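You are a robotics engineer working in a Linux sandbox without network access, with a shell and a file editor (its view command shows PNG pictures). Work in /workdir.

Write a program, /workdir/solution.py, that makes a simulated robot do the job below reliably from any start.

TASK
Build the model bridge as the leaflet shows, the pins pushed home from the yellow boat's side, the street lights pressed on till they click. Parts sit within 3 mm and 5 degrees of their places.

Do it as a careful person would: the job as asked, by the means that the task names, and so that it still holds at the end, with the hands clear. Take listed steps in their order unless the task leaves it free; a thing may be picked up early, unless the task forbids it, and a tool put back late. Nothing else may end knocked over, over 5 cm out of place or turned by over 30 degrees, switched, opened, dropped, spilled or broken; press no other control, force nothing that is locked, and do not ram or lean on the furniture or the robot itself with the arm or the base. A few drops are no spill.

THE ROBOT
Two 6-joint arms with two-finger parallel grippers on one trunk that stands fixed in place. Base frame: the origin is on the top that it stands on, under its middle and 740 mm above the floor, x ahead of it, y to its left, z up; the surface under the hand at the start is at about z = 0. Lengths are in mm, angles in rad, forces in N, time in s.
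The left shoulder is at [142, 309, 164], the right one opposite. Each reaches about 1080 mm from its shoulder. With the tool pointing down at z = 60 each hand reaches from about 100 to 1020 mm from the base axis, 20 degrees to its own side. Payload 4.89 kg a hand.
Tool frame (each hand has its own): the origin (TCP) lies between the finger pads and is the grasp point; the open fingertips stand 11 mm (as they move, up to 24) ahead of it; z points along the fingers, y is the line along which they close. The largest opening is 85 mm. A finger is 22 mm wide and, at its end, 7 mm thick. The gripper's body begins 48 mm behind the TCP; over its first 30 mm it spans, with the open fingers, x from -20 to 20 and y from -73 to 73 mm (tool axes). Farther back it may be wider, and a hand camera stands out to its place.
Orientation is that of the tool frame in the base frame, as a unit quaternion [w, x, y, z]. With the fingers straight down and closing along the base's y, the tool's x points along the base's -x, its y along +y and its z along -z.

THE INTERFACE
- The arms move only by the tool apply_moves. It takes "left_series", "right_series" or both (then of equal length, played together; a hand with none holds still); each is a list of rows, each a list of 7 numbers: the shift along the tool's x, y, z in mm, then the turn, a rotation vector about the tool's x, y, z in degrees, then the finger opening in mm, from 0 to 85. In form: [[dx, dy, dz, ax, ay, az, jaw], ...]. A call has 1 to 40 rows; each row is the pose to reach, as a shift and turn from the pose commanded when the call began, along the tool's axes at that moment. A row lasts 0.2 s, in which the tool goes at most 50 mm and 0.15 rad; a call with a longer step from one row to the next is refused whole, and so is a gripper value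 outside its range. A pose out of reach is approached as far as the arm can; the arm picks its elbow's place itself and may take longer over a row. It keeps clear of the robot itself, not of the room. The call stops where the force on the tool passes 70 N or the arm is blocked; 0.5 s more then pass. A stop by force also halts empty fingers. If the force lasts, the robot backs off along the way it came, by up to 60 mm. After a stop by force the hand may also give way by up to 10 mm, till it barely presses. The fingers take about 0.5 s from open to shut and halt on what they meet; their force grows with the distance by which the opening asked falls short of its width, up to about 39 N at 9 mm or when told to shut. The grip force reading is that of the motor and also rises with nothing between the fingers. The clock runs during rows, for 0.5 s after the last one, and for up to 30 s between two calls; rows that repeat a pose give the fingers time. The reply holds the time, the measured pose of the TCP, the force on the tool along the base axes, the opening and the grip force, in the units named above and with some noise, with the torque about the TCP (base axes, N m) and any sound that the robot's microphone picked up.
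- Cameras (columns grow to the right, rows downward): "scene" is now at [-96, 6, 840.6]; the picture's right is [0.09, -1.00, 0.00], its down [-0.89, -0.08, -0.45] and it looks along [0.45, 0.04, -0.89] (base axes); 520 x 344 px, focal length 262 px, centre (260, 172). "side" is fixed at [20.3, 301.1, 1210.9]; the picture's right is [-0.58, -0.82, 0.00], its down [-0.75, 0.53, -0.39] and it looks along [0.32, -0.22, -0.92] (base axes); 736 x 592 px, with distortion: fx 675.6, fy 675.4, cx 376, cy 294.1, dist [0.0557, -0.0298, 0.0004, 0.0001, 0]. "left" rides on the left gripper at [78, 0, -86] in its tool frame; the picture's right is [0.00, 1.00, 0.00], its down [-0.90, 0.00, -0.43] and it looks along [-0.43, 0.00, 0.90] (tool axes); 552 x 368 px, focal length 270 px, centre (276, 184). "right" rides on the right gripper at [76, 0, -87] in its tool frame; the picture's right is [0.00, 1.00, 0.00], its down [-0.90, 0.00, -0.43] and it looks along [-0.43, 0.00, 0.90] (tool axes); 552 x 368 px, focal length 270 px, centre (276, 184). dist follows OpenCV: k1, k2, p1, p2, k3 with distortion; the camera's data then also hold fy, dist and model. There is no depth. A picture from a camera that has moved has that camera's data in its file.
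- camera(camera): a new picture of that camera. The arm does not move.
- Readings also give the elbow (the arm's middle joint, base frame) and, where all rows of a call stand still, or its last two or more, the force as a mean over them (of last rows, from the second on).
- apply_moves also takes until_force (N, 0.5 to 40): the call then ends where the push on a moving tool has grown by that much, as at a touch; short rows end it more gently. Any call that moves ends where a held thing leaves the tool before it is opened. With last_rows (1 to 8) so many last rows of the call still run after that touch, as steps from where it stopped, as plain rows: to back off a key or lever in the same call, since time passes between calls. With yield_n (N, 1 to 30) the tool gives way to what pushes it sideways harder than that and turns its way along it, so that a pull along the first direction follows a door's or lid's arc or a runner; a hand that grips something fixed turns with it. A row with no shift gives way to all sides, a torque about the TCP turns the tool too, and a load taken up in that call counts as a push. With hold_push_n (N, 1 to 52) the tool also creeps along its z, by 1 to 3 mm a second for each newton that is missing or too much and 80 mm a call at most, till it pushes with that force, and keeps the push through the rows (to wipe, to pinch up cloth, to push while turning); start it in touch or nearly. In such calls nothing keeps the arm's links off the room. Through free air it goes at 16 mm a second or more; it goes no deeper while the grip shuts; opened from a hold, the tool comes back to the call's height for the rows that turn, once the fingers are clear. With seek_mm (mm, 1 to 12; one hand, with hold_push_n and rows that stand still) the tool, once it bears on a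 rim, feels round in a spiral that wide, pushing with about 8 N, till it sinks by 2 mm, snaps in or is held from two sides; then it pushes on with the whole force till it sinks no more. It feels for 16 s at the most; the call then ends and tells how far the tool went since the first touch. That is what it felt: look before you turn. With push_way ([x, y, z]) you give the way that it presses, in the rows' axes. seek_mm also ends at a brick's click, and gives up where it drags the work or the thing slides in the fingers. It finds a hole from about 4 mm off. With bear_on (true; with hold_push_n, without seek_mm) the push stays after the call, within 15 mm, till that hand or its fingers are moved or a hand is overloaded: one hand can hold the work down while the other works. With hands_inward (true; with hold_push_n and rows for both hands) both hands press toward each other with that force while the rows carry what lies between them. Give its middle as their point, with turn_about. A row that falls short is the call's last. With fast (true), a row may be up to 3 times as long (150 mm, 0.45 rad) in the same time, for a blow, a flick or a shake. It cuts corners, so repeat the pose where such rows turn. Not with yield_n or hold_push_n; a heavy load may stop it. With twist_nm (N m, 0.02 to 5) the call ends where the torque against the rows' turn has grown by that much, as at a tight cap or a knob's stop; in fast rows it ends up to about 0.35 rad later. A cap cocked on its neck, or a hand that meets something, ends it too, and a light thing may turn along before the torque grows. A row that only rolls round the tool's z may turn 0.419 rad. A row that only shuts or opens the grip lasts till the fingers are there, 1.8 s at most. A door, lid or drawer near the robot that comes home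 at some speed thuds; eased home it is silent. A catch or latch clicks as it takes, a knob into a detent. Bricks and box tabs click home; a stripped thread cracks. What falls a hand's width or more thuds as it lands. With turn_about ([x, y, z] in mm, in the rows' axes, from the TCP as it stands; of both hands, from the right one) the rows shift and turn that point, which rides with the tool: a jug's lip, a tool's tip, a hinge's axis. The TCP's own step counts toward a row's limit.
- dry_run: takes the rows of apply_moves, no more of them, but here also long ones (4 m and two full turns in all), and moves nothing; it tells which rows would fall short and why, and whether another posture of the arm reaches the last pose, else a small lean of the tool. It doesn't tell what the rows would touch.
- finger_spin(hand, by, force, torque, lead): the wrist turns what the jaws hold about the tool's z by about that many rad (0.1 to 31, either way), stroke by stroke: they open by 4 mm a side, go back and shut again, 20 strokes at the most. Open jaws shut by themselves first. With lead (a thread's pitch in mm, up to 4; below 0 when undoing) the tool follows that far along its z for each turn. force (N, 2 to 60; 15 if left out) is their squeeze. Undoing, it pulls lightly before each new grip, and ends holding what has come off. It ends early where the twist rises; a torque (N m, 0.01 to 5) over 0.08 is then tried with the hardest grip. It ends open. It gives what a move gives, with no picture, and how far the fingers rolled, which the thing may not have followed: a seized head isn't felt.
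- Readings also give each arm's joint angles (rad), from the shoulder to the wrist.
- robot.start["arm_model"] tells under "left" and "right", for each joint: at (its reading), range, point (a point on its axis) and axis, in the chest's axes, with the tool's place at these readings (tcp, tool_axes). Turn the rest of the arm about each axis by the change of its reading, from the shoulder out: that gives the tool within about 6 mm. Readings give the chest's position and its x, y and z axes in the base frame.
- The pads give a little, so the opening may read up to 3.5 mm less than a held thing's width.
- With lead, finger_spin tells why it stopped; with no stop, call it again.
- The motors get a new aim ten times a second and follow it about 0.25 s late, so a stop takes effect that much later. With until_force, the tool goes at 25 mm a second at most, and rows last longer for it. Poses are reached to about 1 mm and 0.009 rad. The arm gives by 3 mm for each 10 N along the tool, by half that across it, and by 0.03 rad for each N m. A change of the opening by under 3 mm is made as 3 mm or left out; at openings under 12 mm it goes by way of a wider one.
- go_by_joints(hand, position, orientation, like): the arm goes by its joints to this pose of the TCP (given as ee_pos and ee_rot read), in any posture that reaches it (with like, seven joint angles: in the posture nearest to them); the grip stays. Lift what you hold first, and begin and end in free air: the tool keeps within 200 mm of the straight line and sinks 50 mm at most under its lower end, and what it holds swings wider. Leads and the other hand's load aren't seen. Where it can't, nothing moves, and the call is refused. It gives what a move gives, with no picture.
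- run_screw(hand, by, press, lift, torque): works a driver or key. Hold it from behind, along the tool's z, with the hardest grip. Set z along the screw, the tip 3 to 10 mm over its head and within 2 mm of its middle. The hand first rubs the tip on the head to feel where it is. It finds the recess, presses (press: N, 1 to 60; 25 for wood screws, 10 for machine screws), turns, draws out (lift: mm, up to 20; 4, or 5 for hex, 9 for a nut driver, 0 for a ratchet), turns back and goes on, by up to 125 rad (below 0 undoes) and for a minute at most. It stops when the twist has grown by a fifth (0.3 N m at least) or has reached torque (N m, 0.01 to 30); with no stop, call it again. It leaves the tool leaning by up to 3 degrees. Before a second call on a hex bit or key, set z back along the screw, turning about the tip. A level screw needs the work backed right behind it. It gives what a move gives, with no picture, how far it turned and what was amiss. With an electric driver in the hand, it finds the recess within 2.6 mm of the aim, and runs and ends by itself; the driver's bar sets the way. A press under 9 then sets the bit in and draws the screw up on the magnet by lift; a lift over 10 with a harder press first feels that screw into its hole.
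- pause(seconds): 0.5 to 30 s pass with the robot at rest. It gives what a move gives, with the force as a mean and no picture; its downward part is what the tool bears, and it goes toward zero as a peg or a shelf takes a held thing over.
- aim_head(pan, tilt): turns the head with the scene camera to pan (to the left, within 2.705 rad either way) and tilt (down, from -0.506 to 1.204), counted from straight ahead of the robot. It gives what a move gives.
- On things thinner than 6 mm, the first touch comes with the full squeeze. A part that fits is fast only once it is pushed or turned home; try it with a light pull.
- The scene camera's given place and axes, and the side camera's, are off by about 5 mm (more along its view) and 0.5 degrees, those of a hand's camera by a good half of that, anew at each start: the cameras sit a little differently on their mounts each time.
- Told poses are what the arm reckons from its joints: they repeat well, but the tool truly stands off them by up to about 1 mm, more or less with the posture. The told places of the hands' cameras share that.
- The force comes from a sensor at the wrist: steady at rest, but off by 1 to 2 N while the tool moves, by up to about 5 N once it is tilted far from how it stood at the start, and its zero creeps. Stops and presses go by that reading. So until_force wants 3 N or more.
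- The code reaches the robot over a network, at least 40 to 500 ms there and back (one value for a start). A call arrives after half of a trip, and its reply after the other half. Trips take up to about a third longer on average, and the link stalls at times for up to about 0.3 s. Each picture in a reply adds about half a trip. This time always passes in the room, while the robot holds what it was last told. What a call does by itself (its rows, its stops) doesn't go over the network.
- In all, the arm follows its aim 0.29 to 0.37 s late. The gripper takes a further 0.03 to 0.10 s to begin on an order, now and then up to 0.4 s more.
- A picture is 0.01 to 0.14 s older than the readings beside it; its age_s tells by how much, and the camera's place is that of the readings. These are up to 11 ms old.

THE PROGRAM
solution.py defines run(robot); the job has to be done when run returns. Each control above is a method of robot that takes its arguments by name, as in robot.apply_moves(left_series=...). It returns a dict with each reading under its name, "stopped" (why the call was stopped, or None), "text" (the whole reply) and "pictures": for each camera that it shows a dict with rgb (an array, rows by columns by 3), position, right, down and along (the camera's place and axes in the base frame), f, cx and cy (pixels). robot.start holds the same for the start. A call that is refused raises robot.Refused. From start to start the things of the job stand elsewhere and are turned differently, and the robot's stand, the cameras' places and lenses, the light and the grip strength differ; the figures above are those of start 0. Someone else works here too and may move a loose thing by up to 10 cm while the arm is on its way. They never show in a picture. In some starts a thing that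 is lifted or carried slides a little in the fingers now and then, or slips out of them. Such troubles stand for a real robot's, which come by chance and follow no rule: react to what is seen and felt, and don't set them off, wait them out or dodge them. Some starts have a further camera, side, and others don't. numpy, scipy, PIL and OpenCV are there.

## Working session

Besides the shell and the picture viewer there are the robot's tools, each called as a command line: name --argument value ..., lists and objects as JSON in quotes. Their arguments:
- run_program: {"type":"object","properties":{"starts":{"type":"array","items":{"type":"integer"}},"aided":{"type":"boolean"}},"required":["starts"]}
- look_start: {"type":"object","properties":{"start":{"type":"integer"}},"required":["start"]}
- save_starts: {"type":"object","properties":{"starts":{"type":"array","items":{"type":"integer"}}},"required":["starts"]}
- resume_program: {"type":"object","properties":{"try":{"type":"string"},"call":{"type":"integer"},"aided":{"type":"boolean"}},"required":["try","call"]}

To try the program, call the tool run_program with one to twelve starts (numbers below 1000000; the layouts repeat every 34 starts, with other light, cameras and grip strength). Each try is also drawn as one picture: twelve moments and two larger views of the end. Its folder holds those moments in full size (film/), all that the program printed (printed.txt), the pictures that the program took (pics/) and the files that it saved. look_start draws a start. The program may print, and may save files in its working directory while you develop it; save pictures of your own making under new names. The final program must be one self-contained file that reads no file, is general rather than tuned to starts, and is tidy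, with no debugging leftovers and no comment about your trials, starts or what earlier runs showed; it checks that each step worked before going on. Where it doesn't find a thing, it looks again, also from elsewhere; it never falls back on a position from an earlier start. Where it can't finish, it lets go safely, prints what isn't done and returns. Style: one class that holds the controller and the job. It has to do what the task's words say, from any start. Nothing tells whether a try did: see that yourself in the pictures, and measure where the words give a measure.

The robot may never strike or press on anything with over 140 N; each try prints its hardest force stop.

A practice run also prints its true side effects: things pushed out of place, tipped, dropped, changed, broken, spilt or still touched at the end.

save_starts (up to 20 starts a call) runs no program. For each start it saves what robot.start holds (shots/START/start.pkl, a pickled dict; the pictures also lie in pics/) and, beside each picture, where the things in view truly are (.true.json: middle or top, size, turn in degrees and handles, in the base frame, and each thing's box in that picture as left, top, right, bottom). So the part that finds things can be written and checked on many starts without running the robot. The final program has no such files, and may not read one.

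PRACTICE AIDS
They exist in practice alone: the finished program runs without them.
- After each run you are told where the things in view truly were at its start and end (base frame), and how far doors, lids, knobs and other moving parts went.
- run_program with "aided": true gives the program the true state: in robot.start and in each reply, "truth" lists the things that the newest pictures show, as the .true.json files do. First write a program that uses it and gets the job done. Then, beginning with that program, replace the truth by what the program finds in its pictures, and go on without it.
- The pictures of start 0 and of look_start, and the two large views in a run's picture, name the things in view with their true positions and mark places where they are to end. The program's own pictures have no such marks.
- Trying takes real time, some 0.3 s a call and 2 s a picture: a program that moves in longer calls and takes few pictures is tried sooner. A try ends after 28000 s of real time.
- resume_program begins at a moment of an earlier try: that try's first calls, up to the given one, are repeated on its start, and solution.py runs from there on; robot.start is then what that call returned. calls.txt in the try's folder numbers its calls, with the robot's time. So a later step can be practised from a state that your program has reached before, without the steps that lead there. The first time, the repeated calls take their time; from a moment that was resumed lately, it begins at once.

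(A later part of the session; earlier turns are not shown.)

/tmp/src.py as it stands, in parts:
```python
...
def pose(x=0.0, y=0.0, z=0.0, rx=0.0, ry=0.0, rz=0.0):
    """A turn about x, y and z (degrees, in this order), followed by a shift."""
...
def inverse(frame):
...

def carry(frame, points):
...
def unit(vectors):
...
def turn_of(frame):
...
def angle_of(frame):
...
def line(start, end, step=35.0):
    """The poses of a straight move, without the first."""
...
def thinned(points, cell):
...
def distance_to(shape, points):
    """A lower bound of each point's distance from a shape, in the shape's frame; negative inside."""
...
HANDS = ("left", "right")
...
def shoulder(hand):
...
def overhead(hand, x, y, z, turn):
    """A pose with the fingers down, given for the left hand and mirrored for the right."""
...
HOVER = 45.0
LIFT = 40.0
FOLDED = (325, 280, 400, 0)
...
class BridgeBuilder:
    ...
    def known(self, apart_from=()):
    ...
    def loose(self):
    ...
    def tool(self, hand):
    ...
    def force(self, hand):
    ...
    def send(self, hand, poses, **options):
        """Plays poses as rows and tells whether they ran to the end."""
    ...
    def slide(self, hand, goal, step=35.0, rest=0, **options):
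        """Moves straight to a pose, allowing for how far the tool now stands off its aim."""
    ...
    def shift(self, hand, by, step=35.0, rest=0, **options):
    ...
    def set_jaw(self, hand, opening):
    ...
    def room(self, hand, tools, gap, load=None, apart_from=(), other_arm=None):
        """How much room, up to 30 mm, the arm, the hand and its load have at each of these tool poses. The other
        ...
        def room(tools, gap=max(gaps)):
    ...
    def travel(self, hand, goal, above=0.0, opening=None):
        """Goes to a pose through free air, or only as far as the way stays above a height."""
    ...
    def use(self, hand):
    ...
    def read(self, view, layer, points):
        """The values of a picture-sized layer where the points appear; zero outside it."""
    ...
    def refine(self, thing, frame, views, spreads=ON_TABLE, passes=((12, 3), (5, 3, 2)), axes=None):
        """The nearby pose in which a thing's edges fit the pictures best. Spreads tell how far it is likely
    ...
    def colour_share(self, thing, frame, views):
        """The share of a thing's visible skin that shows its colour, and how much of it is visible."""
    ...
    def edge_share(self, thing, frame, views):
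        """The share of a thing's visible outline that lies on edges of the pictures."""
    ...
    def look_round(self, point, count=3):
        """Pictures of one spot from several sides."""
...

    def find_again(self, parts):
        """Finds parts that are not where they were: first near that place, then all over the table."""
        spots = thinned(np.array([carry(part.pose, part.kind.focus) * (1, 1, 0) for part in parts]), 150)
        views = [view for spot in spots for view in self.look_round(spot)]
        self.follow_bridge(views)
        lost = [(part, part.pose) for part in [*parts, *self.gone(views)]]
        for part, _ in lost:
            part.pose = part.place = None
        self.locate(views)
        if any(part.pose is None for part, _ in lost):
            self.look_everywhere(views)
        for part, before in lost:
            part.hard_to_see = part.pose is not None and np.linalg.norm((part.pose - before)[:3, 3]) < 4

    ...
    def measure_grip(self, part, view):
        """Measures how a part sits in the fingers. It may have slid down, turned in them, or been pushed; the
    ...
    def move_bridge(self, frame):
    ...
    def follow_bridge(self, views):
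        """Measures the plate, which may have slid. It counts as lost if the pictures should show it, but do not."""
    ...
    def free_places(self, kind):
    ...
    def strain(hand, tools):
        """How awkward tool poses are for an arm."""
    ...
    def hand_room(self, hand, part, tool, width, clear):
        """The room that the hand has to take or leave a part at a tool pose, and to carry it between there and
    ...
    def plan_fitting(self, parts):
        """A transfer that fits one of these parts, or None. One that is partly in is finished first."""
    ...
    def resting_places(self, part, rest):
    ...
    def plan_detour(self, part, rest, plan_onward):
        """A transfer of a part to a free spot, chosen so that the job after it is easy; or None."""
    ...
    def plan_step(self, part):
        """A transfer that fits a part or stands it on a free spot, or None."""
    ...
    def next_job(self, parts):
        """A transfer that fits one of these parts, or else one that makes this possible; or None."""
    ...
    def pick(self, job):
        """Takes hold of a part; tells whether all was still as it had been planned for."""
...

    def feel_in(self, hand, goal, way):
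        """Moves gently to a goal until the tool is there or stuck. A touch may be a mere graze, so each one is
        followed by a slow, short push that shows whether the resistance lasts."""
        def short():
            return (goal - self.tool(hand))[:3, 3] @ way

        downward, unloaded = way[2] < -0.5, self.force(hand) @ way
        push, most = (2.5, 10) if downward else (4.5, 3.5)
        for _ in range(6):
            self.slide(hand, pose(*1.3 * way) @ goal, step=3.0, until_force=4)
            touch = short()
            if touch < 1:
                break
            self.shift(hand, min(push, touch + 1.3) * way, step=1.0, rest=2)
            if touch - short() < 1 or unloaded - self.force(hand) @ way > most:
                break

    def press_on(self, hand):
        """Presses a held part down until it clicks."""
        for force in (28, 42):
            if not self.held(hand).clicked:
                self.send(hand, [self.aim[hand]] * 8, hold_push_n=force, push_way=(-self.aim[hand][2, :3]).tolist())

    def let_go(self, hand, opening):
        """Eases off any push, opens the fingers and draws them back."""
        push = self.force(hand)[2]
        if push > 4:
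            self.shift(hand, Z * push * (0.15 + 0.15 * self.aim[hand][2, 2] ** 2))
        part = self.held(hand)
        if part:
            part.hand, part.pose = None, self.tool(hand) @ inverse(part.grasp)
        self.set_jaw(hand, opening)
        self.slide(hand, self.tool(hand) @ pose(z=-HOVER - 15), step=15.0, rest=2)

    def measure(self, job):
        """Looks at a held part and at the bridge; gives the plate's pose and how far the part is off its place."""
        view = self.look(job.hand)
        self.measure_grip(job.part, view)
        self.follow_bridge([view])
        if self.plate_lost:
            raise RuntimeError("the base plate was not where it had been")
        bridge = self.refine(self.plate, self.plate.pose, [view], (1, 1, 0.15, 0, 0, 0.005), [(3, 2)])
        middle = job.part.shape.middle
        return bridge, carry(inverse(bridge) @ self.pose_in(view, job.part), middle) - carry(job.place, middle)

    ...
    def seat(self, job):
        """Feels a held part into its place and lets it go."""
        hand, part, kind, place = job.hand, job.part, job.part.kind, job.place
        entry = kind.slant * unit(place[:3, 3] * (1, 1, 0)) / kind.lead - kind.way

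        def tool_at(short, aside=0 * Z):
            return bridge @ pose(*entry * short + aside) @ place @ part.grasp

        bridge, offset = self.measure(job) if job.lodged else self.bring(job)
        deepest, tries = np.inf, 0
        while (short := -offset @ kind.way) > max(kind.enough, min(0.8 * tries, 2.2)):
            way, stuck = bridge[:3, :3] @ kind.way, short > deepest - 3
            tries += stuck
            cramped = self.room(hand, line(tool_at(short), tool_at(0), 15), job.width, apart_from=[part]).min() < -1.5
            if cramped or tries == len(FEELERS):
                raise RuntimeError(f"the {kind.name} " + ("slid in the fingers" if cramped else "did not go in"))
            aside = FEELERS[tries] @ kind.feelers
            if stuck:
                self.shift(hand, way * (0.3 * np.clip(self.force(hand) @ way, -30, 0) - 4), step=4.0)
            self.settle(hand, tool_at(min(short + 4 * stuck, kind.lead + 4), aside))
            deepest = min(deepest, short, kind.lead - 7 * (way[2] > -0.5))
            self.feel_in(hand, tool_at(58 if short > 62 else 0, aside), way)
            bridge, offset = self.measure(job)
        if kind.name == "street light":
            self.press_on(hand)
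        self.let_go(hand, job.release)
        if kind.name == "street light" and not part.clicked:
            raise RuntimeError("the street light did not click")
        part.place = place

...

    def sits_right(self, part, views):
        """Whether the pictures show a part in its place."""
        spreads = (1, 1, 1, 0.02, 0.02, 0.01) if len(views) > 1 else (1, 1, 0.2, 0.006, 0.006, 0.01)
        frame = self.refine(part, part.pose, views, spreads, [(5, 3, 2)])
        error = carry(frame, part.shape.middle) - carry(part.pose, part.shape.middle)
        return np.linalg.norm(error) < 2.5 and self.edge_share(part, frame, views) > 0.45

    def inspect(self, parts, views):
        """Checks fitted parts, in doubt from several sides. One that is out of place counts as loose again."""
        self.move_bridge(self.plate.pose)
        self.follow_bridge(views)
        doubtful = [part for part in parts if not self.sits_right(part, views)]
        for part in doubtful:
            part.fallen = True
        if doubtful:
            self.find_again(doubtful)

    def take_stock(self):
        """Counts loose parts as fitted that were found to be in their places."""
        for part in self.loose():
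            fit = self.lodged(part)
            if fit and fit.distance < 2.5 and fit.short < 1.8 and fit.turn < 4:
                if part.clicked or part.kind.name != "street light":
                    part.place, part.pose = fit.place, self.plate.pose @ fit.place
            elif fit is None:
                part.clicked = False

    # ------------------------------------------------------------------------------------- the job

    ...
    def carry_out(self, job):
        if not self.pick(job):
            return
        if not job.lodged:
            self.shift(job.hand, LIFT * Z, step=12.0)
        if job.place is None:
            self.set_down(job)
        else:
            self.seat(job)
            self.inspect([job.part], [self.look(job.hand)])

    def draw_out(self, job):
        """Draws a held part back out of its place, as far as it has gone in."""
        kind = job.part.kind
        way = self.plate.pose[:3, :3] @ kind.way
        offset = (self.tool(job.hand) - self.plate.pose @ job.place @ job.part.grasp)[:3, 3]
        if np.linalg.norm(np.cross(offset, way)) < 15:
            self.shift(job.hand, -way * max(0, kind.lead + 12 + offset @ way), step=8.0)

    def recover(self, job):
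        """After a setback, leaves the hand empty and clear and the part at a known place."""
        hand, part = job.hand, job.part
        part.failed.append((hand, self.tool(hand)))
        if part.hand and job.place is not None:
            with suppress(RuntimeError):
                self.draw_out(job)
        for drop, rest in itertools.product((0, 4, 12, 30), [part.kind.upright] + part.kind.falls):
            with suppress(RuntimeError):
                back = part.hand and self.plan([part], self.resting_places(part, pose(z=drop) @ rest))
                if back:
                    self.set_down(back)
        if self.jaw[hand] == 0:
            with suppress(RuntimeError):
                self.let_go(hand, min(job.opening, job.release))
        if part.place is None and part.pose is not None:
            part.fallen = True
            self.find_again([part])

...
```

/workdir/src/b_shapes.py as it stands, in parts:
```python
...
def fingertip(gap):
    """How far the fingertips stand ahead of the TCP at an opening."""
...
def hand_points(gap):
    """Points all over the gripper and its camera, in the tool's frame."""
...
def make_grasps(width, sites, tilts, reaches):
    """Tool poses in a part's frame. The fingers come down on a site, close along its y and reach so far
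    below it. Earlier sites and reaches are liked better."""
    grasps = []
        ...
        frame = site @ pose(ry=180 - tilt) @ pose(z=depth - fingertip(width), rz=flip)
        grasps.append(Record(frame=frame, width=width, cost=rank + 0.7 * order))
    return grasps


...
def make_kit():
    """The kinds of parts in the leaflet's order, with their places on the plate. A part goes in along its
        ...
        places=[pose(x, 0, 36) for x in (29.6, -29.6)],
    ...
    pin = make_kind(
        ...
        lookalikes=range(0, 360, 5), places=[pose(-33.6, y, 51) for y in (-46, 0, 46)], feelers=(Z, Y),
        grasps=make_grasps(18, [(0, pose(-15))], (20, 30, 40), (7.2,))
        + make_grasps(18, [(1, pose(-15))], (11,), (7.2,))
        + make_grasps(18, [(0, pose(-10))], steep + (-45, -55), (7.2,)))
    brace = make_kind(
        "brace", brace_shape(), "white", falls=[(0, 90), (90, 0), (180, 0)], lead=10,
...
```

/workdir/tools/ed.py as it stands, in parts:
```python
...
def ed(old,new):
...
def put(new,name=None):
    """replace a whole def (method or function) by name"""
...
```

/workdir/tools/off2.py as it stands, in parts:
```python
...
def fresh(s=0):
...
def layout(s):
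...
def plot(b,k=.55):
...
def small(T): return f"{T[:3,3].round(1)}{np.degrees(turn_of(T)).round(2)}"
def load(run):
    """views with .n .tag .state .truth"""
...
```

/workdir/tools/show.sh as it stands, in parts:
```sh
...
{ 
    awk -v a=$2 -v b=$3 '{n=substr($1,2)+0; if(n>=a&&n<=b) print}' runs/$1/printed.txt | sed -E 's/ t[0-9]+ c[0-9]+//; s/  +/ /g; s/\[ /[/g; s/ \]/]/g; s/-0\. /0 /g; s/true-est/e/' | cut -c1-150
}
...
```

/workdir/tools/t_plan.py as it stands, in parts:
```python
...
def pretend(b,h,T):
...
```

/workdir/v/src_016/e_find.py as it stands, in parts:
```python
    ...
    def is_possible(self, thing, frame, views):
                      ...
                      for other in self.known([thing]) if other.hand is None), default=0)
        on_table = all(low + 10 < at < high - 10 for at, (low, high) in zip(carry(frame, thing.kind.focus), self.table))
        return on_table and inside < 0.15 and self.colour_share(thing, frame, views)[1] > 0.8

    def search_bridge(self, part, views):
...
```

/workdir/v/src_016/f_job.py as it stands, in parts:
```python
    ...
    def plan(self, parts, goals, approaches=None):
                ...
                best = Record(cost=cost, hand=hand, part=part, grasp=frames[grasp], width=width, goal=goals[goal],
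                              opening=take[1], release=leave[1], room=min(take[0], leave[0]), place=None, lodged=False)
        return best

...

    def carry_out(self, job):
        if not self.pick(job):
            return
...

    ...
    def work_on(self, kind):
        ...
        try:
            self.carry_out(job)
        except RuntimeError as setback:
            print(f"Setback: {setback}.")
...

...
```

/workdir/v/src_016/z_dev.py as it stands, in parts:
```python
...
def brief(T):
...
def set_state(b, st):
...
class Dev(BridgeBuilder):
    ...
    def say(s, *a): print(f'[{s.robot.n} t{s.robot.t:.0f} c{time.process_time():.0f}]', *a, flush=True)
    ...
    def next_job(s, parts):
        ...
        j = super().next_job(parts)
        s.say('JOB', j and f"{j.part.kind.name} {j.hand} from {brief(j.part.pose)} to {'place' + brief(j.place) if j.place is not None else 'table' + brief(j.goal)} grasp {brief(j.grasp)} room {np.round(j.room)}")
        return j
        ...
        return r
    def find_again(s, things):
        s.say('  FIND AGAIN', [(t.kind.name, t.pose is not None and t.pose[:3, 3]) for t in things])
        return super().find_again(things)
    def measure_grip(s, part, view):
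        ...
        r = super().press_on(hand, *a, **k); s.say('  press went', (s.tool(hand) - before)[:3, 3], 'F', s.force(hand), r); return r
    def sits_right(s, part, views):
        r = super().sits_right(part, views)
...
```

```bash
cd /workdir && export OMP_NUM_THREADS=1; cat > /tmp/e.py <<'E'
exec(open('tools/ed.py').read())
put('''
    def feel_in(self, hand, goal, way):
        """Moves gently to a goal until the tool is there or stuck. A touch may be a mere graze or a bevel, so each
        one is followed by a slow, short push, and the tool gives way to the side that this push urges it to."""
        def short():
            return (goal - self.tool(hand))[:3, 3] @ way

        def resistance():
            return (unloaded - self.force(hand)) @ way

        unloaded = self.force(hand)
        push, most = (2.5, 10) if way[2] < -0.5 else (4.5, 3.5)
        for _ in range(6):
            self.slide(hand, pose(*1.3 * way) @ goal, step=3.0, until_force=4)
            touch = short()
            if touch < 1:
                break
            self.shift(hand, min(push, touch + 1.3) * way, step=1.0, rest=2)
            for _ in range(4):
                urge = self.force(hand) - unloaded + resistance() * way
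                if resistance() < 2 or np.linalg.norm(urge) < 0.9:
                    break
                goal = pose(*0.5 * unit(urge)) @ goal
                self.shift(hand, 0.5 * unit(urge), rest=2)
            if touch - short() < 1 and resistance() > 2 or resistance() > most:
                break

    def push_home(self, hand, way, unloaded):
        """Pushes a held pin on, a little at a time, until its head bears on the truss."""
        for _ in range(3):
            if (unloaded - self.force(hand)) @ way < 3:
                self.shift(hand, 0.8 * way, rest=2)
''')
put('''
    def reach_into_bridge(self, part):
        """How far a held pin has to be drawn back to be clear of the holes; zero for other parts."""
        x, y, z = carry(inverse(self.plate.pose) @ self.tool(part.hand) @ inverse(part.grasp), part.kind.lead * X)
        return x + 46 if part.kind.name == "pin" and abs(x) < 46 and abs(y) < 125 and abs(z - 51) < 15 else 0.0

    def lift_clear(self, part):
        if self.reach_into_bridge(part):
            self.shift(part.hand, -self.plate.pose[:3, 0] * self.reach_into_bridge(part), step=8.0)
        self.shift(part.hand, LIFT * Z, step=12.0)
''','draw_out')
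ed('''        self.measure_grip(job.part, view)
        self.follow_bridge([view])''','''        if self.reach_into_bridge(job.part) < 40:
            self.measure_grip(job.part, view)
        self.follow_bridge([view])''')
ed('''            self.shift(job.hand, LIFT * Z, step=12.0)
        if job.place is None''','''            self.lift_clear(job.part)
        if job.place is None''')
ed('''        if part.hand and job.place is not None:
            with suppress(RuntimeError):
                self.draw_out(job)''','''        if part.hand:
            with suppress(RuntimeError):
                self.lift_clear(part)''')
ed('''        deepest, tries = np.inf, 0
''','''        deepest, tries, unloaded = np.inf, 0, self.force(hand)
''')
ed('''        if kind.name == "street light":
            self.press_on(hand)
''','''        if kind.name == "pin":
            self.push_home(hand, bridge[:3, :3] @ kind.way, unloaded)
        if kind.name == "street light":
            self.press_on(hand)
''')
put('''
    def sits_right(self, part, views):
        """Whether the pictures show a part in its place."""
        spreads = (1, 1, 1, 0.02, 0.02, 0.01) if len(views) > 1 else (1, 1, 0.2, 0.006, 0.006, 0.01)
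        frame = self.refine(part, part.pose, views, spreads, [(5, 3, 2)])
        return self.misfit(part.kind, frame, part.place).home and self.edge_share(part, frame, views) > 0.37
''')
put('''
    def inspect(self, parts, views):
        """Checks fitted parts, in doubt from several sides. One that is out of place counts as loose again."""
        self.move_bridge(self.plate.pose)
        self.follow_bridge(views)
        for part in [part for part in parts if not self.sits_right(part, views)]:
            closer = self.look_round(carry(part.pose, part.kind.focus))
            self.follow_bridge(closer)
            if not self.sits_right(part, closer):
                part.fallen = True
                self.find_again([part], closer)
''')
put('''
    def take_stock(self):
        """Counts loose parts as fitted that were found to be in their places."""
        for part in self.loose():
            fit = self.lodged(part)
            part.clicked &= fit is not None
            if fit and fit.home and (part.clicked or part.kind.name != "street light"):
                part.place, part.pose = fit.place, self.plate.pose @ fit.place
            elif fit and part.kind.name == "pin" and fit.short < 60:
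                part.pose = self.plate.pose @ pose(*-part.kind.way * max(fit.short, 0)) @ fit.place
''')
put('''
    def misfit(self, kind, frame, place):
        """How a part in some pose lies to a place: how far short of it, whether partly in, and whether home."""
        frame = inverse(self.plate.pose) @ frame
        place = min((place @ twin for twin in kind.twins), key=lambda twin: angle_of(inverse(twin) @ frame))
        offset = carry(place, kind.shape.middle) - carry(frame, kind.shape.middle)
        short, aside, turn = offset @ kind.way, np.linalg.norm(np.cross(offset, kind.way)), turn_of(inverse(place) @ frame)
        turn = np.degrees(np.linalg.norm(turn if kind.axis is None else np.cross(turn, kind.axis)))
        return Record(place=place, short=short, entered=aside < 5 and -6 < short < kind.lead - 2 and turn < 12,
                      home=aside < 2.6 and -6 < short < 2 and turn < 4)

    def lodged(self, part):
        """How a loose part lies to the free place that it has partly gone into; or None."""
        fits = (self.misfit(part.kind, part.pose, place) for place in self.free_places(part.kind))
        return next((fit for fit in fits if fit.entered), None)
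''','lodged')
ed('''    def find_again(self, parts):
        """Finds parts that are not where they were: first near that place, then all over the table."""
        spots = thinned(np.array([carry(part.pose, part.kind.focus) * (1, 1, 0) for part in parts]), 150)
        views = [view for spot in spots for view in self.look_round(spot)]''','''    def find_again(self, parts, views=()):
        """Finds parts that are not where they were: first near that place, then all over the table."""
        spots = thinned(np.array([carry(part.pose, part.kind.focus) * (1, 1, 0) for part in parts]), 150)
        views = views or [view for spot in spots for view in self.look_round(spot)]''')
ed('''    def find_again(s, things):''','''    def find_again(s, things, *a):''')
ed('''super().find_again(things)''','''super().find_again(things, *a)''')
ed('''    def sits_right(s, part, views):''','''    def push_home(s, hand, way, unloaded):
        before = s.tool(hand); super().push_home(hand, way, unloaded); s.say('  home went', round((s.tool(hand) - before)[:3, 3] @ way, 1), 'F', round((unloaded - s.force(hand)) @ way, 1))
    def sits_right(s, part, views):''')
E
python /tmp/e.py; grep -n "def make_grasps" -A10 src/b_shapes.py | head -3; python - <<'E'
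exec(open('/workdir/tools/off2.py').read())
k=make_kit()[3]
for g in k.grasps[:8]: print(small(g.frame), carry(g.frame,(78,0,-86)))
E
```

```text
165:def make_grasps(width, sites, tilts, reaches):
166-    """Tool poses in a part's frame. The fingers come down on a site, close along its y and reach so far
167-    below it. Earlier sites and reaches are liked better."""
[-22.1   0.   19.4][  0. 160.   0.] [-124.77    0.     73.53]
[-22.1   0.   19.4][177.27   0.    31.26] [ 21.82   0.   126.89]
[-26.2   0.   19.3][  0. 150.   0.] [-136.72    0.     54.82]
[-26.2   0.   19.3][173.87   0.    46.59] [ -1.62   0.   132.82]
[-30.5   0.   18.5][  0. 140.   0.] [-145.54    0.     34.23]
[-30.5   0.   18.5][169.14   0.    61.56] [-26.04   0.   134.5 ]
[-18.6   0.   18.8][  0. 169.   0.] [-111.62    0.     88.29]
[-18.6   0.   18.8][179.17   0.    17.25] [ 41.51   0.   118.05]
```

```bash
cd /workdir && export OMP_NUM_THREADS=1; cat > /tmp/e.py <<'E'
exec(open('tools/ed.py').read())
ed('''def make_grasps(width, sites, tilts, reaches):
    """Tool poses in a part's frame. The fingers come down on a site, close along its y and reach so far
    below it. Earlier sites and reaches are liked better."""''','''def make_grasps(width, sites, tilts, reaches, flip_cost=0.0):
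    """Tool poses in a part's frame. The fingers come down on a site, given as (cost, pose), close along its y
    and reach so far below it. Earlier reaches are liked better. Unless flipped, the camera is toward -x."""''')
ed('''cost=rank + 0.7 * order))''','''cost=rank + 0.7 * order + flip_cost * bool(flip)))''')
ed('''make_grasps(18, [(0, pose(-15))], (20, 30, 40), (7.2,))''','''make_grasps(18, [(0, pose(-15))], (20, 30, 40), (7.2,), flip_cost=1.5)''')
ed('''make_grasps(18, [(1, pose(-15))], (11,), (7.2,))''','''make_grasps(18, [(1, pose(-15))], (11,), (7.2,), flip_cost=2.5)''')
E
python /tmp/e.py; python mk.py dev resume=runs/016_start31:501 stop=1; sed -n '499,503p' runs/016_start31/calls.txt | cut -c1-100
```

```text
1782 lines
499 909.6 s apply_moves
500 909.7 s camera
501 910.8 s pause
502 916.9 s apply_moves
503 922.5 s apply_moves
```

resume_program --try "016_start31" --call 501 --aided true

```text
start 31: the program ran to its end; ended at 979 s after 32 calls; force stops 0; side effects: none; picture: runs/017_start31/film.png
truly, at the start (base frame, mm): grey pier middle [235.0, 310.0, 24.0], turned -4.0 degrees; grey pier middle [677.0, 205.0, 24.0], turned -66.0 degrees; black road deck middle [529.0, -16.0, 9.0], turned 86.0 degrees; red truss middle [477.0, 243.0, 52.0], turned -93.0 degrees; red truss middle [429.0, 246.0, 52.0], turned -93.0 degrees; yellow-headed pin middle [180.0, -175.0, 7.0], turned -157.0 degrees; yellow-headed pin middle [500.0, -488.0, 7.0], turned -102.0 degrees; yellow-headed pin middle [193.0, -503.0, 7.0], turned 119.0 degrees; white cross brace middle [633.0, -354.0, 9.0], turned -93.0 degrees; white cross brace middle [425.0, -401.0, 9.0], turned -125.0 degrees; white cross brace middle [440.0, -614.0,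 9.0], turned -163.0 degrees; black ramp middle [458.0, -214.0, 22.0], turned -82.0 degrees; black ramp middle [537.0, -240.0, 22.0], turned -92.0 degrees; green street light middle [287.0, 363.0, 44.0], turned 78.0 degrees; green street light middle [301.0, 267.0, 44.0], turned 122.0 degrees; green street light middle [346.0, -555.0, 44.0], turned 109.0 degrees
truly, at the end (base frame, mm): grey pier middle [315.0, -180.0, 40.0], turned -90.0 degrees; grey pier middle [315.0, 10.0, 40.0], turned -90.0 degrees; black road deck middle [315.0, -85.0, 51.0], turned 90.0 degrees; red truss middle [345.0, -85.0, 80.0], turned -90.0 degrees; red truss middle [285.0, -86.0, 80.0], turned -90.0 degrees; yellow-headed pin middle [308.0, -132.0, 51.0], turned -90.0 degrees; yellow-headed pin middle [306.0, -86.0, 51.0], turned -90.0 degrees; yellow-headed pin middle [307.0, -39.0, 51.0], turned -90.0 degrees; white cross brace middle [315.0, -18.0, 123.0], turned -90.0 degrees; white cross brace middle [315.0, -153.0, 123.0], turned -90.0 degrees; white cross brace middle [315.0, -85.0, 123.0], turned -90.0 degrees; black ramp middle [315.0, -247.0, 38.0], turned -90.0 degrees; black ramp middle [314.0, 76.0, 38.0], turned 90.0 degrees; green street light middle [371.0, 87.0, 60.0], turned -164.0 degrees; green street light middle [257.0, 87.0, 60.0], turned -134.0 degrees; green street light middle [372.0, -257.0, 60.0], turned 11.0 degrees
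```

```bash
cd /workdir; source tools/show.sh; show 017_start31 0 100; cat tools/raw.py; python tools/raw.py 017_start31 21 30
```

```text
[0] JOB street light right from [345.8 -556.1 0.][0. 0. -87.] to place[57. -172. 16.][0. 0. 180.] grasp [-4.7 8.2 28.8][180. -35. -60.] room 3.0
[15] picked True moved [-0.5 -0.1 0.][0. 0. 0.] e [0.3 0.7 0.] yaw 16.0 tilt 0 gap 20.4
[19] grip [-0.5 0.3 0.2][2.6 0.9 0.] e [-0.9 0. 0.7] yaw 11.4 tilt 3 fits 0.5
[19] offset [-1.3 0.9 18.5]
[26] feel short 1.0 F [-1.1 -0.5 7.6]
[27] grip [0.4 -0.8 0.1][0.4 0.1 -0.] e [-0.5 0.3 0.] yaw 10.8 tilt 1 fits 0.48
[27] offset [0.3 0.6 1.1]
 ! 28 ['heard: snap']
[28] press went [0.2 -0.6 -3.2] F [-4.9 0.7 25.] None
[32] sits True street light [-0.1 -0.1 0.][0. 0.1 0.] 0.5 e [0.1 0.2 0.] yaw 10.7 tilt 0
Traceback (most recent call last):
 File "solution.py", line 1778, in run
 try: b.build()
 ~~~~~~~^^
 File "solution.py", line 1668, in build
 self.fit_everything()
 ~~~~~~~~~~~~~~~~~~~^^
 File "solution.py", line 1656, in fit_everything
 self.work_on(self.unfinished()[0])
 ~~~~~~~~~~~~^^^^^^^^^^^^^^^^^^^^^^
 File "solution.py", line 1628, in work_on
 job = fallen and self.next_job(fallen) or len(parts) > len(fallen) and self.next_job(parts)
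 ~~~~~~~~~~~~~^^^^^^^
 File "solution.py", line 1739, in next_job
 if STOP_AFTER and s.jobs_ > STOP_AFTER or s.setbacks > 7 or s.jobs_ > 34: raise KeyboardInterrupt
 ^^^^^^^^^^^^^^^^^^^^^^^
KeyboardInterrupt
[32] END
 
import pickle,sys,numpy as np
np.set_printoptions(suppress=True,precision=1,linewidth=200)
L=pickle.load(open('/workdir/runs/'+sys.argv[1]+'/log.pkl','rb'))['log']
for n,name,k,r in L:
    if int(sys.argv[2])<=n<=int(sys.argv[3]):
        if name=='camera':
            if len(sys.argv)>4: print(n,' '.join(f"{t['name'].split()[-1]}{np.array(t['centre'])}y{t['yaw']}t{t.get('tilt')}" for t in r.get('truth',[]) if t['name'].split()[-1] in sys.argv[4:]))
            continue
        h='left' if 'left_series' in k else 'right'; rows=k.get(h+'_series',[[0]*7])
        print(n,len(rows),np.array(rows[-1][:3]),{a:b for a,b in k.items() if 'series' not in a},r[h+'_ee_pos'],r[h+'_wrist_force'],r[h+'_finger_gap'],(r['stopped'] or '')[:75])
21 2 [0.1 0.1 0.7] {} [377.0, -266.4, 58.9] [-2.1, -0.7, -0.1] 20.4 
22 2 [0.  0.1 0.6] {} [376.4, -265.0, 57.7] [-1.5, -0.4, 0.3] 20.4 
23 5 [-9.9 -0.2 10.8] {'until_force': 4} [376.9, -265.7, 45.6] [-1.6, -0.1, 1.3] 20.4 stopped in row 5 (right hand): the force on the tool changed by as much as 
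24 5 [-1.5 -0.   1.9] {} [377.0, -265.7, 45.4] [-2.6, 0.1, 7.6] 20.4 
25 3 [ 0.3 -0.3  0.3] {} [377.0, -265.7, 45.4] [-2.7, 0.0, 7.2] 20.4 
26 3 [ 0.3 -0.3  0.2] {} [376.8, -265.7, 45.4] [-1.1, -0.5, 7.6] 20.4 
28 8 [0. 0. 0.] {'hold_push_n': 28, 'push_way': [-0.6204960282994827, -0.009935221800737751, 0.7841466509731027]} [377.0, -266.3, 42.2] [-4.9, 0.7, 25.0] 20.4 
29 1 [ 3.8  0.1 -4.7] {} [377.0, -266.2, 42.3] [-0.9, -1.0, 3.4] 20.4 
30 3 [0. 0. 0.] {} [376.2, -265.9, 41.5] [-1.9, -0.6, 0.7] 30.0 
```

```bash
cd /workdir && export OMP_NUM_THREADS=1; cat > /tmp/t.py <<'E'
exec(open('tools/t_plan.py').read())
b,V=load('runs/016_start8'); set_state(b,b.L['marks'][315])
for h in HANDS: pretend(b,h,overhead(h,*FOLDED))
p=[x for x in b.loose() if x.fallen][0]; print(p.kind.name,small(p.pose),small(inverse(b.plate.pose)@p.pose))
for g in p.kind.grasps:
    T=p.pose@g.frame
    for h in HANDS:
        s=b.strain(h,T[None])[0]
        if np.isfinite(s): print(h,g.width,small(g.frame),round(s,1),np.round(b.hand_room(h,p,T,g.width,pose(z=LIFT)@T),1))
t=time.time(); j=b.next_job([p]); print(j and (j.hand,small(j.goal)),time.time()-t)
cv2.imwrite('/tmp/o.png',plot(b)[...,::-1])
E
python /tmp/t.py
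```

```text
brace [226.2 -10.1   7. ][ 67.14 -72.52 -72.52] [ -90.2 -125.4    7. ][ 67.09 -72.58 -72.58]
left 18 [-0.  19.3  9. ][  -0.    127.28 -127.28] 0.0 [-3.3 27. ]
right 18 [-0.  19.3  9. ][  -0.    127.28 -127.28] 0.3 [-3.3 27. ]
left 18 [-0.  19.3  9. ][90.  0.  0.] 0.2 [-3.3 27. ]
right 18 [-0.  19.3  9. ][90.  0.  0.] 0.0 [-3.3 27. ]
left 18 [20. 20.  9.][ -41.77 -100.84  100.84] 2.3 [-1.9 27. ]
left 18 [20. 20.  9.][ 84.92 -35.18 -35.18] 2.6 [-1.9 27. ]
left 18 [-20.  20.   9.][ -41.77  100.84 -100.84] 2.3 [-inf  18.]
right 18 [-20.  20.   9.][ -41.77  100.84 -100.84] 2.7 [-inf  18.]
left 18 [-20.  20.   9.][84.92 35.18 35.18] 2.4 [-inf  18.]
right 18 [-20.  20.   9.][84.92 35.18 35.18] 2.3 [-inf  18.]
left 18 [-12.   19.3   9. ][  -0.    127.28 -127.28] 0.0 [-4.3 27. ]
right 18 [-12.   19.3   9. ][  -0.    127.28 -127.28] 0.3 [-4.3 27. ]
left 18 [-12.   19.3   9. ][90.  0.  0.] 0.2 [-4.3 27. ]
right 18 [-12.   19.3   9. ][90.  0.  0.] 0.0 [-4.3 27. ]
left 18 [ 8. 20.  9.][ -41.77 -100.84  100.84] 2.3 [-2.9 27. ]
right 18 [ 8. 20.  9.][ -41.77 -100.84  100.84] 2.4 [-inf  34.]
left 18 [ 8. 20.  9.][ 84.92 -35.18 -35.18] 2.6 [-2.9 27. ]
right 18 [ 8. 20.  9.][ 84.92 -35.18 -35.18] 2.3 [-inf  34.]
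left 18 [-32.  20.   9.][ -41.77  100.84 -100.84] 2.3 [-inf  18.]
right 18 [-32.  20.   9.][ -41.77  100.84 -100.84] 2.7 [-inf  18.]
left 18 [-32.  20.   9.][84.92 35.18 35.18] 2.4 [-inf  18.]
right 18 [-32.  20.   9.][84.92 35.18 35.18] 2.3 [-inf  18.]
left 18 [12.  19.3  9. ][  -0.    127.28 -127.28] 0.0 [-2.4 27. ]
right 18 [12.  19.3  9. ][  -0.    127.28 -127.28] 0.3 [-2.4 27. ]
left 18 [12.  19.3  9. ][90.  0.  0.] 0.2 [-2.4 27. ]
right 18 [12.  19.3  9. ][90.  0.  0.] 0.0 [-2.4 27. ]
left 18 [32. 20.  9.][ -41.77 -100.84  100.84] 2.3 [-1. 27.]
left 18 [32. 20.  9.][ 84.92 -35.18 -35.18] 2.6 [-1. 27.]
left 18 [-8. 20.  9.][ -41.77  100.84 -100.84] 2.3 [-inf  18.]
right 18 [-8. 20.  9.][ -41.77  100.84 -100.84] 2.7 [-inf  18.]
left 18 [-8. 20.  9.][84.92 35.18 35.18] 2.4 [-inf  18.]
right 18 [-8. 20.  9.][84.92 35.18 35.18] 2.3 [-inf  18.]
None 0.8000223636627197
```

```bash
cd /workdir && export OMP_NUM_THREADS=1; source tools/show.sh; for d in runs/01[236]_*; do grep -B3 -A6 "slipped out" $d/printed.txt | grep -E "search|slipped" | sed -E 's/ t[0-9]+ c[0-9]+//; s/  +/ /g' | cut -c1-100 | tr '\n' ' '; echo $d; done | grep -v '^runs' | cut -c1-330
cat > tools/t_drop.py <<'E'
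import sys; A=sys.argv[1:]; sys.argv=sys.argv[:1]
exec(open('tools/t_plan.py').read())
def scene(seed):
    R=np.random.default_rng(seed); b=layout(int(R.integers(34))); kind=b.kit[seed%7]
    for h in HANDS: pretend(b,h,overhead(h,*FOLDED))
    def fit(p): p.place=b.free_places(p.kind)[0]; p.pose=b.plate.pose@p.place
    for p in b.parts:
        if p.kind is kind: break
        fit(p)
    P=[p for p in b.loose() if p.kind is kind]; R.shuffle(P)
    for p in P[1:1+R.integers(len(P))]: fit(p)
    p=P[0]; a=p.pose[:3,3]; z=(b.plate.pose@b.free_places(kind)[0])[:3,3]
    ways=[kind.upright]+kind.falls; w=(seed//7)%len(ways)
    for _ in range(3000):
        c=a+R.uniform(0,1)*(z-a)+R.normal(0,30,3); T=pose(*c[:2],rz=R.uniform(0,360))@ways[w]
        m=carry(inverse(b.plate.pose)@T,kind.shape.middle); onp=abs(m[0])<70 and abs(m[1])<215
        if onp: T=pose(z=16.1)@T
        pts=carry(T,np.vstack([p.shape.skin[:,:3],p.shape.corners,p.shape.edges[:,:3]]))
        if all(distance_to(t.shape,carry(inverse(t.pose),pts)).min()>0 for t in b.known([p])) and min(np.linalg.norm(pts[:,:2]-shoulder(h)[:2],axis=1).min() for h in HANDS)>80: break
    p.pose=T; p.fallen=True
    return b,p,w,onp
def trial(seed):
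    b,p,w,onp=scene(seed); t0=time.time(); s=''; at0=p.pose[:2,3].round()
    for _ in range(8):
        j=b.next_job([p])
        if j is None: s+=' NOPLAN'; break
        s+=('F' if j.place is not None else 'D' if getattr(j,'drag',0) else 'd' if j.part is p else 'c')
        j.part.pose=j.goal; j.part.place=j.place
        if j.place is not None: break
    else: s+=' LOOP'
    return f'{seed} {p.kind.name[-5:]} w{w} {"plate" if onp else ""} {at0} {s} {time.time()-t0:.0f}s'
if A:
    for seed in eval(A[0]): print(trial(seed),flush=True)
E
(timeout 560 python tools/t_drop.py "range(0,140,2)" > /tmp/a.txt 2>&1 & timeout 560 python tools/t_drop.py "range(1,140,2)" > /tmp/b.txt 2>&1; wait); cat /tmp/a.txt /tmp/b.txt | wc -l; cat /tmp/a.txt /tmp/b.txt | grep -E "NOPLAN|LOOP|Error" | sort -k2,3
```

```text
[209] search street light 0.22 [191. 409.9 0. ][ 0. 0. -10.5] [248] search truss 0.27 [456.9 333.3 8. ][ 0. 0. -8.7] [248] search street light 0.18 [194.4 409.3 0. ][ 0. 0. 139.9] Setback: the truss slipped out of the fingers. [282] search truss 0.25 [455.9 335.8 8. ][ 0. 0. -7.6] [282] search street light 0.15 [194.6 410.6 0. ]
[321] search pin 0.57 [ 470. -483.9 8.9][ -0. 4.1 -12.3] Setback: the pin slipped out of the fingers. runs/012_start31
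[111] search street light 0.0 False [111] search pier 0.67 [229.7 448.4 0. ][ 0. 0. -84.4] Setback: the pier slipped out of the fingers. [122] search street light 0.16 [163.4 559.5 0. ][ 0. 0. -44.2] [122] search pier 0.65 [211.7 514.6 0. ][ 0. 0. -83.3] runs/012_start8
Setback: the pier slipped out of the fingers. [81] search pier 0.67 [262.9 582.7 0. ][ 0. 0. -115.7] [95] search pier 0.63 [311. 598.4 0. ][ 0. 0. -115.1] Setback: the deck slipped out of the fingers. [200] search deck 0.79 [479.6 159.2 0. ][ 0. 0. -17.1] runs/013_start1
Setback: the pier slipped out of the fingers. [106] search pier 0.68 [270.9 518.9 0. ][ 0. 0. -109.6] runs/013_start27
Setback: the brace slipped out of the fingers.  score, frame = self.search(thing, views) [546] search brace 0.77 [ 653.8 -290.1 45. ][-2.7 90. 0. ] [595] search brace 0.69 [ 633.6 -353.8 0. ][ 0. 0. 177.4] runs/013_start31
Setback: the pin slipped out of the fingers. [404] search pin 0.01 [225.7 23.1 51.3][-0. 0. -1.6] [448] search pin 0.09 [ 157.8 -127.7 35.9][ -0.3 6.6 -70.2] [448] search pin 0.06 [ 163.4 -126.6 42.6][ -0.3 12. -67.4] [489] search pin 0.01 [210.2 22.1 51.6][ 0. 0.1 -2.1] runs/016_start17
Setback: the pin slipped out of the fingers. [202] search pin 0.75 [ 499.8 -180.2 8.9][ 0. 4.1 40.7] Setback: the brace slipped out of the fingers. [314] search brace 0.84 [226.2 -10.1 7. ][ 90. 0. -94.4] runs/016_start8
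140
116 brace w0 plate [307.  79.]  NOPLAN 6s
130 brace w2  [ 417. -148.]  NOPLAN 1s
109 brace w3 plate [309. 119.]  NOPLAN 1s
81 brace w3 plate [337.  59.]  NOPLAN 1s
15 deck w2 plate [ 293. -124.]  NOPLAN 0s
42 pier w2  [608. 413.]  NOPLAN 0s
122 pin w0  [ 273. -284.]  NOPLAN 0s
129 pin w0  [ 258. -142.]  NOPLAN 1s
136 pin w0 plate [267. -38.]  NOPLAN 1s
3 pin w0  [ 366. -155.]  NOPLAN 1s
59 pin w0 plate [349. 145.]  NOPLAN 1s
66 pin w0 plate [319.  30.]  NOPLAN 1s
19 ramp w2 plate [390. -56.]  NOPLAN 0s
54 ramp w2  [501. -79.]  NOPLAN 0s
131 ramp w3  [456.  42.]  NOPLAN 0s
103 ramp w4  [452.  61.]  NOPLAN 0s
138 ramp w4  [468. -84.]  NOPLAN 1s
33 ramp w4  [478.  19.]  NOPLAN 1s
68 ramp w4  [ 490. -192.]  NOPLAN 1s
37 truss w2 plate [311.  31.]  NOPLAN 1s
58 truss w2 plate [267. -95.]  NOPLAN 1s
79 truss w2 plate [285. 152.] cccccccc LOOP 52s
```

```bash
cd /workdir && export OMP_NUM_THREADS=1; cat > tools/p_drop.py <<'E'
import sys; S=eval(sys.argv[1]); sys.argv=sys.argv[:1]
exec(open('tools/t_drop.py').read())
ims=[]
for s in S:
    b,p,w,onp=scene(s); im=np.pad(plot(b,.7),((110,110),(110,110),(0,0))); c=carry(p.pose,p.shape.middle); x,y=int((750-c[1])*.7)+110,int((820-c[0])*.7)+110
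    im=im[y-100:y+100,x-100:x+100].copy(); cv2.putText(im,f'{s} {p.kind.name[-5:]} w{w}',(3,14),0,.45,(200,0,200),1); im[-1]=im[:,-1]=0; ims.append(im)
while len(ims)%6: ims.append(0*ims[0])
cv2.imwrite('/tmp/o.png',np.vstack([np.hstack(ims[i:i+6]) for i in range(0,len(ims),6)])[...,::-1])
E
python tools/p_drop.py "[116,130,109,81,15,42,122,129,136,3,59,66,19,54,131,103,138,33,68,37,58,79]"
```

```text
(no output)
```

View /tmp/o.png

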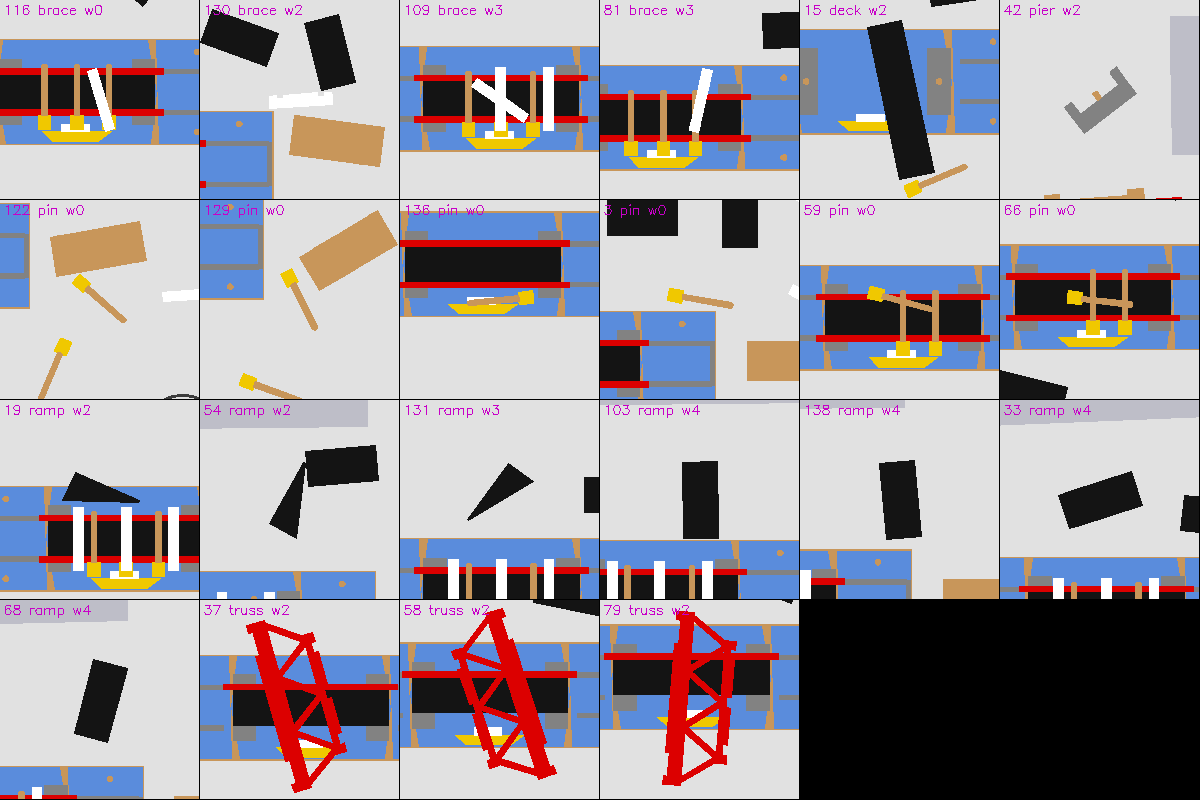

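```bash
cd /workdir && export OMP_NUM_THREADS=1; cat > /tmp/e.py <<'E'
exec(open('tools/ed.py').read())
ed('''        + make_grasps(18, [(0, pose(-10))], steep + (-45, -55), (7.2,)))''','''        + make_grasps(18, [(0, pose(-10))], steep + (-45, -55), (7.2,))
        + make_grasps(8, [(4, pose(x)) for x in (16, 32, 48)], (0, -30), (3.3,)))''')
put('''
    def plan_turning(self, part):
        """A transfer that lays a part on a free spot, turned at random; or None."""
        rests = [part.kind.upright] + part.kind.falls
        places = self.chance.permutation([place for rest in rests for place in self.resting_places(part, rest)])
        return next(filter(None, (self.plan([part], places[first::6]) for first in range(6))), None)

    def plan_dragging(self, part):
        """A job in which the shut fingertips draw a part into the open by its top; or None."""
        skin = carry(part.pose, part.shape.skin[:, :3])
        tops = skin[skin[:, 2] > skin[:, 2].max() - 1.5]
        top = tops[np.linalg.norm(tops - skin.mean(0), axis=1).argmin()]
        tools = [pose(*top, ry=180, rz=turn) @ pose(z=-fingertip(0)) for turn in range(0, 360, 15)]

        def space(pull):
            return min(distance_to(thing.shape, carry(inverse(thing.pose), skin + pull + 3 * Z)).min()
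                       for thing in self.known([part]))

        pulls = [carry(pose(rz=turn), length * X) for length in (30, 70, 130) for turn in range(0, 360, 15)]
        pulls = [pull for pull in pulls if self.on_table(top + pull, 90)
                 and all(space(share * pull) > min(space(0) - 2, 0) for share in np.linspace(0.1, 1, 10))]
        for pull in sorted(pulls, key=lambda pull: 0.1 * np.linalg.norm(pull) - min(space(pull), 30))[:5]:
            for hand, tool in sorted(itertools.product(HANDS, tools), key=lambda way: self.strain(way[0], way[1][None])):
                if self.room(hand, np.array([tool, *line(tool, pose(*pull) @ tool, 10)]), 0, apart_from=[part]).min() > 2:
                    return Record(hand=hand, part=part, tool=tool, pull=pull, opening=20, release=20)
        return None

    def next_job(self, parts):
        """A transfer that fits one of these parts, or else a job that makes this possible; or None."""
        job = self.plan_fitting(parts)
        if job is None or job.room < 2 and not job.lodged:
            detours = [self.plan_detour(part, part.kind.upright, lambda: self.plan_fitting([part])) for part in parts]
            job = min((detour for detour in detours if detour and (job is None or detour.room > 3)),
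                      key=lambda detour: detour.cost, default=job)
        for part in parts:
            for fall in part.kind.falls if part.pose[2, 2] < 0.9 else ():
                job = job or self.plan_detour(part, fall, lambda: self.plan_step(part))
        for plan, part in itertools.product((self.plan_clearing, self.plan_turning, self.plan_dragging), parts):
            job = job or plan(part)
        return job
''','next_job')
ed('''room=min(take[0], leave[0]), place=None, lodged=False)''','''room=min(take[0], leave[0]), place=None, lodged=False,
                              pull=None)''')
ed('''        on_table = all(low + 10 < at < high - 10 for at, (low, high) in zip(carry(frame, thing.kind.focus), self.table))
        return on_table and inside < 0.15 and self.colour_share(thing, frame, views)[1] > 0.8
''','''        visible = self.colour_share(thing, frame, views)[1]
        return self.on_table(carry(frame, thing.kind.focus), 10) and inside < 0.15 and visible > 0.8

    def on_table(self, point, margin):
        return all(low + margin < at < high - margin for at, (low, high) in zip(point, self.table))
''')
ed('''    def sits_right(self, part, views):
        """Whether''','''    def drag(self, job):
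        hand, part = job.hand, job.part
        self.use(hand)
        self.travel(hand, pose(z=HOVER) @ job.tool, opening=job.opening)
        self.set_jaw(hand, 0)
        if self.slide(hand, pose(z=-6) @ job.tool, step=3.0, until_force=4):
            raise RuntimeError(f"the fingers did not meet the {part.kind.name}")
        self.send(hand, line(self.aim[hand], pose(*job.pull) @ self.aim[hand], 6), hold_push_n=5)
        self.shift(hand, HOVER * Z)
        self.set_jaw(hand, job.opening)
        part.pose, part.fallen = pose(*job.pull) @ part.pose, True
        self.find_again([part])

    def sits_right(self, part, views):
        """Whether''')
ed('''    def carry_out(self, job):
        if not self.pick(job):''','''    def transfer(self, job):
        if not self.pick(job):''')
ed('''            self.carry_out(job)
''','''            (self.transfer if job.pull is None else self.drag)(job)
''')
ed('''        s.say('JOB', j and f"''','''        if j and j.pull is not None: s.say('JOB drag', j.part.kind.name, brief(j.tool), j.pull); return j
        s.say('JOB', j and f"''')
E
python /tmp/e.py; sed -i "s/        s+=('F' if j.place/        if j.pull is not None: j.drag=1; j.place=None; j.goal=pose(*j.pull)@p.pose\n        s+=('F' if j.place/" tools/t_drop.py
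(timeout 560 python tools/t_drop.py "[130,15,42,122,129,136,3,19]" > /tmp/a.txt 2>&1 & timeout 560 python tools/t_drop.py "[54,131,103,138,33,68,81]" > /tmp/b.txt 2>&1; wait); cat /tmp/a.txt /tmp/b.txt
```

```text
130 brace w2  [ 417. -148.] DdF 11s
15 deck w2 plate [ 293. -124.] DdcdF 9s
42 pier w2  [608. 413.] DDDDDDDD LOOP 11s
122 pin w0  [ 273. -284.] dF 8s
129 pin w0  [ 258. -142.] dF 12s
136 pin w0 plate [267. -38.]  NOPLAN 4s
3 pin w0  [ 366. -155.] DF 4s
19 ramp w2 plate [390. -56.] DDddF 18s
54 ramp w2  [501. -79.] DDDDDDDD LOOP 13s
131 ramp w3  [456.  42.] DDDDddF 21s
103 ramp w4  [452.  61.] Dddddddd LOOP 9s
138 ramp w4  [468. -84.] dddddddd LOOP 8s
33 ramp w4  [478.  19.] dddddddd LOOP 8s
68 ramp w4  [ 490. -192.] dddddddd LOOP 8s
81 brace w3 plate [337.  59.]  NOPLAN 4s
```

```bash
cd /workdir && export OMP_NUM_THREADS=1; cat > tools/t_graph.py <<'E'
import sys; S=sys.argv[1:]; sys.argv=sys.argv[:1]
exec(open('tools/t_plan.py').read())
b=fresh(); 
for kind in b.kit:
    if S and kind.name[-5:] not in S: continue
    ways=[kind.upright]+kind.falls; print(kind.name); seen={}
    for g in kind.grasps:
        ok=[]
        for i,w in enumerate(ways):
            best=None
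            for tw in kind.twins:
                T=w@tw@g.frame; lean=np.degrees(np.arccos(np.clip(-T[2,2],-1,1))); z=min(carry(T,hand_points(g.width+o))[:,2].min() for o in (0,9))
                if lean<80 and (best is None or z>best[1]): best=lean,z
            if best and best[1]>-6: ok.append(f'{i}:l{best[0]:.0f}'+('' if best[1]>1.2 else f'(z{best[1]:.0f})'))
        if len(ok)>1: seen[f'w{g.width} '+' '.join(ok)]=1
    print('   ',' | '.join(seen))
E
python tools/t_graph.py
```

```text
pier
    w32 0:l15 1:l75 | w32 0:l30 1:l60 | w32 0:l45 1:l45 | w32 0:l55 1:l35 | w32 0:l55(z-5) 1:l35 | w32 0:l30 1:l60(z-4) | w32 0:l15 1:l75(z-1) | w13 0:l30 2:l60 | w13 0:l45 2:l45 | w13 0:l55 2:l35 | w32 1:l45 3:l45
deck
    w50 0:l15 1:l75 | w50 0:l30 1:l60 | w50 0:l45 1:l45 | w50 0:l55 1:l35 | w50 1:l45 2:l45
truss
    w8 0:l0 1:l0 | w8 0:l15 1:l15 | w8 0:l30 1:l30 | w8 0:l45 1:l45 | w8 0:l55 1:l55 | w8 0:l55 1:l55 2:l45(z-4) | w8 0:l55 1:l55 2:l45 | w8 0:l49 1:l49 2:l55(z-4) | w8 0:l49 1:l49 | w8 0:l49 1:l49 2:l55
pin
    
brace
    w14 0:l15 1:l75 | w14 0:l30 1:l60 | w14 0:l45 1:l45 | w14 0:l55 1:l35 | w14 0:l30 1:l60(z-2) | w14 0:l30 1:l60(z1) | w14 0:l15 1:l75(z0) | w14 1:l45 3:l45 | w18 1:l45 2:l45
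ramp
    w50 0:l15 1:l75 | w50 0:l30 1:l60(z-4) | w50 0:l30 1:l60 | w50 0:l45 1:l45 | w50 0:l55 1:l35 | w50 1:l68 4:l45(z-1) | w31 1:l45 2:l45 | w31 1:l45 3:l45
street light
    w21 0:l35 1:l56(z-3) | w21 0:l45 1:l46(z-1) | w21 0:l55 1:l36 | w21 0:l45 1:l46 | w21 0:l60(z-3) 1:l31
```

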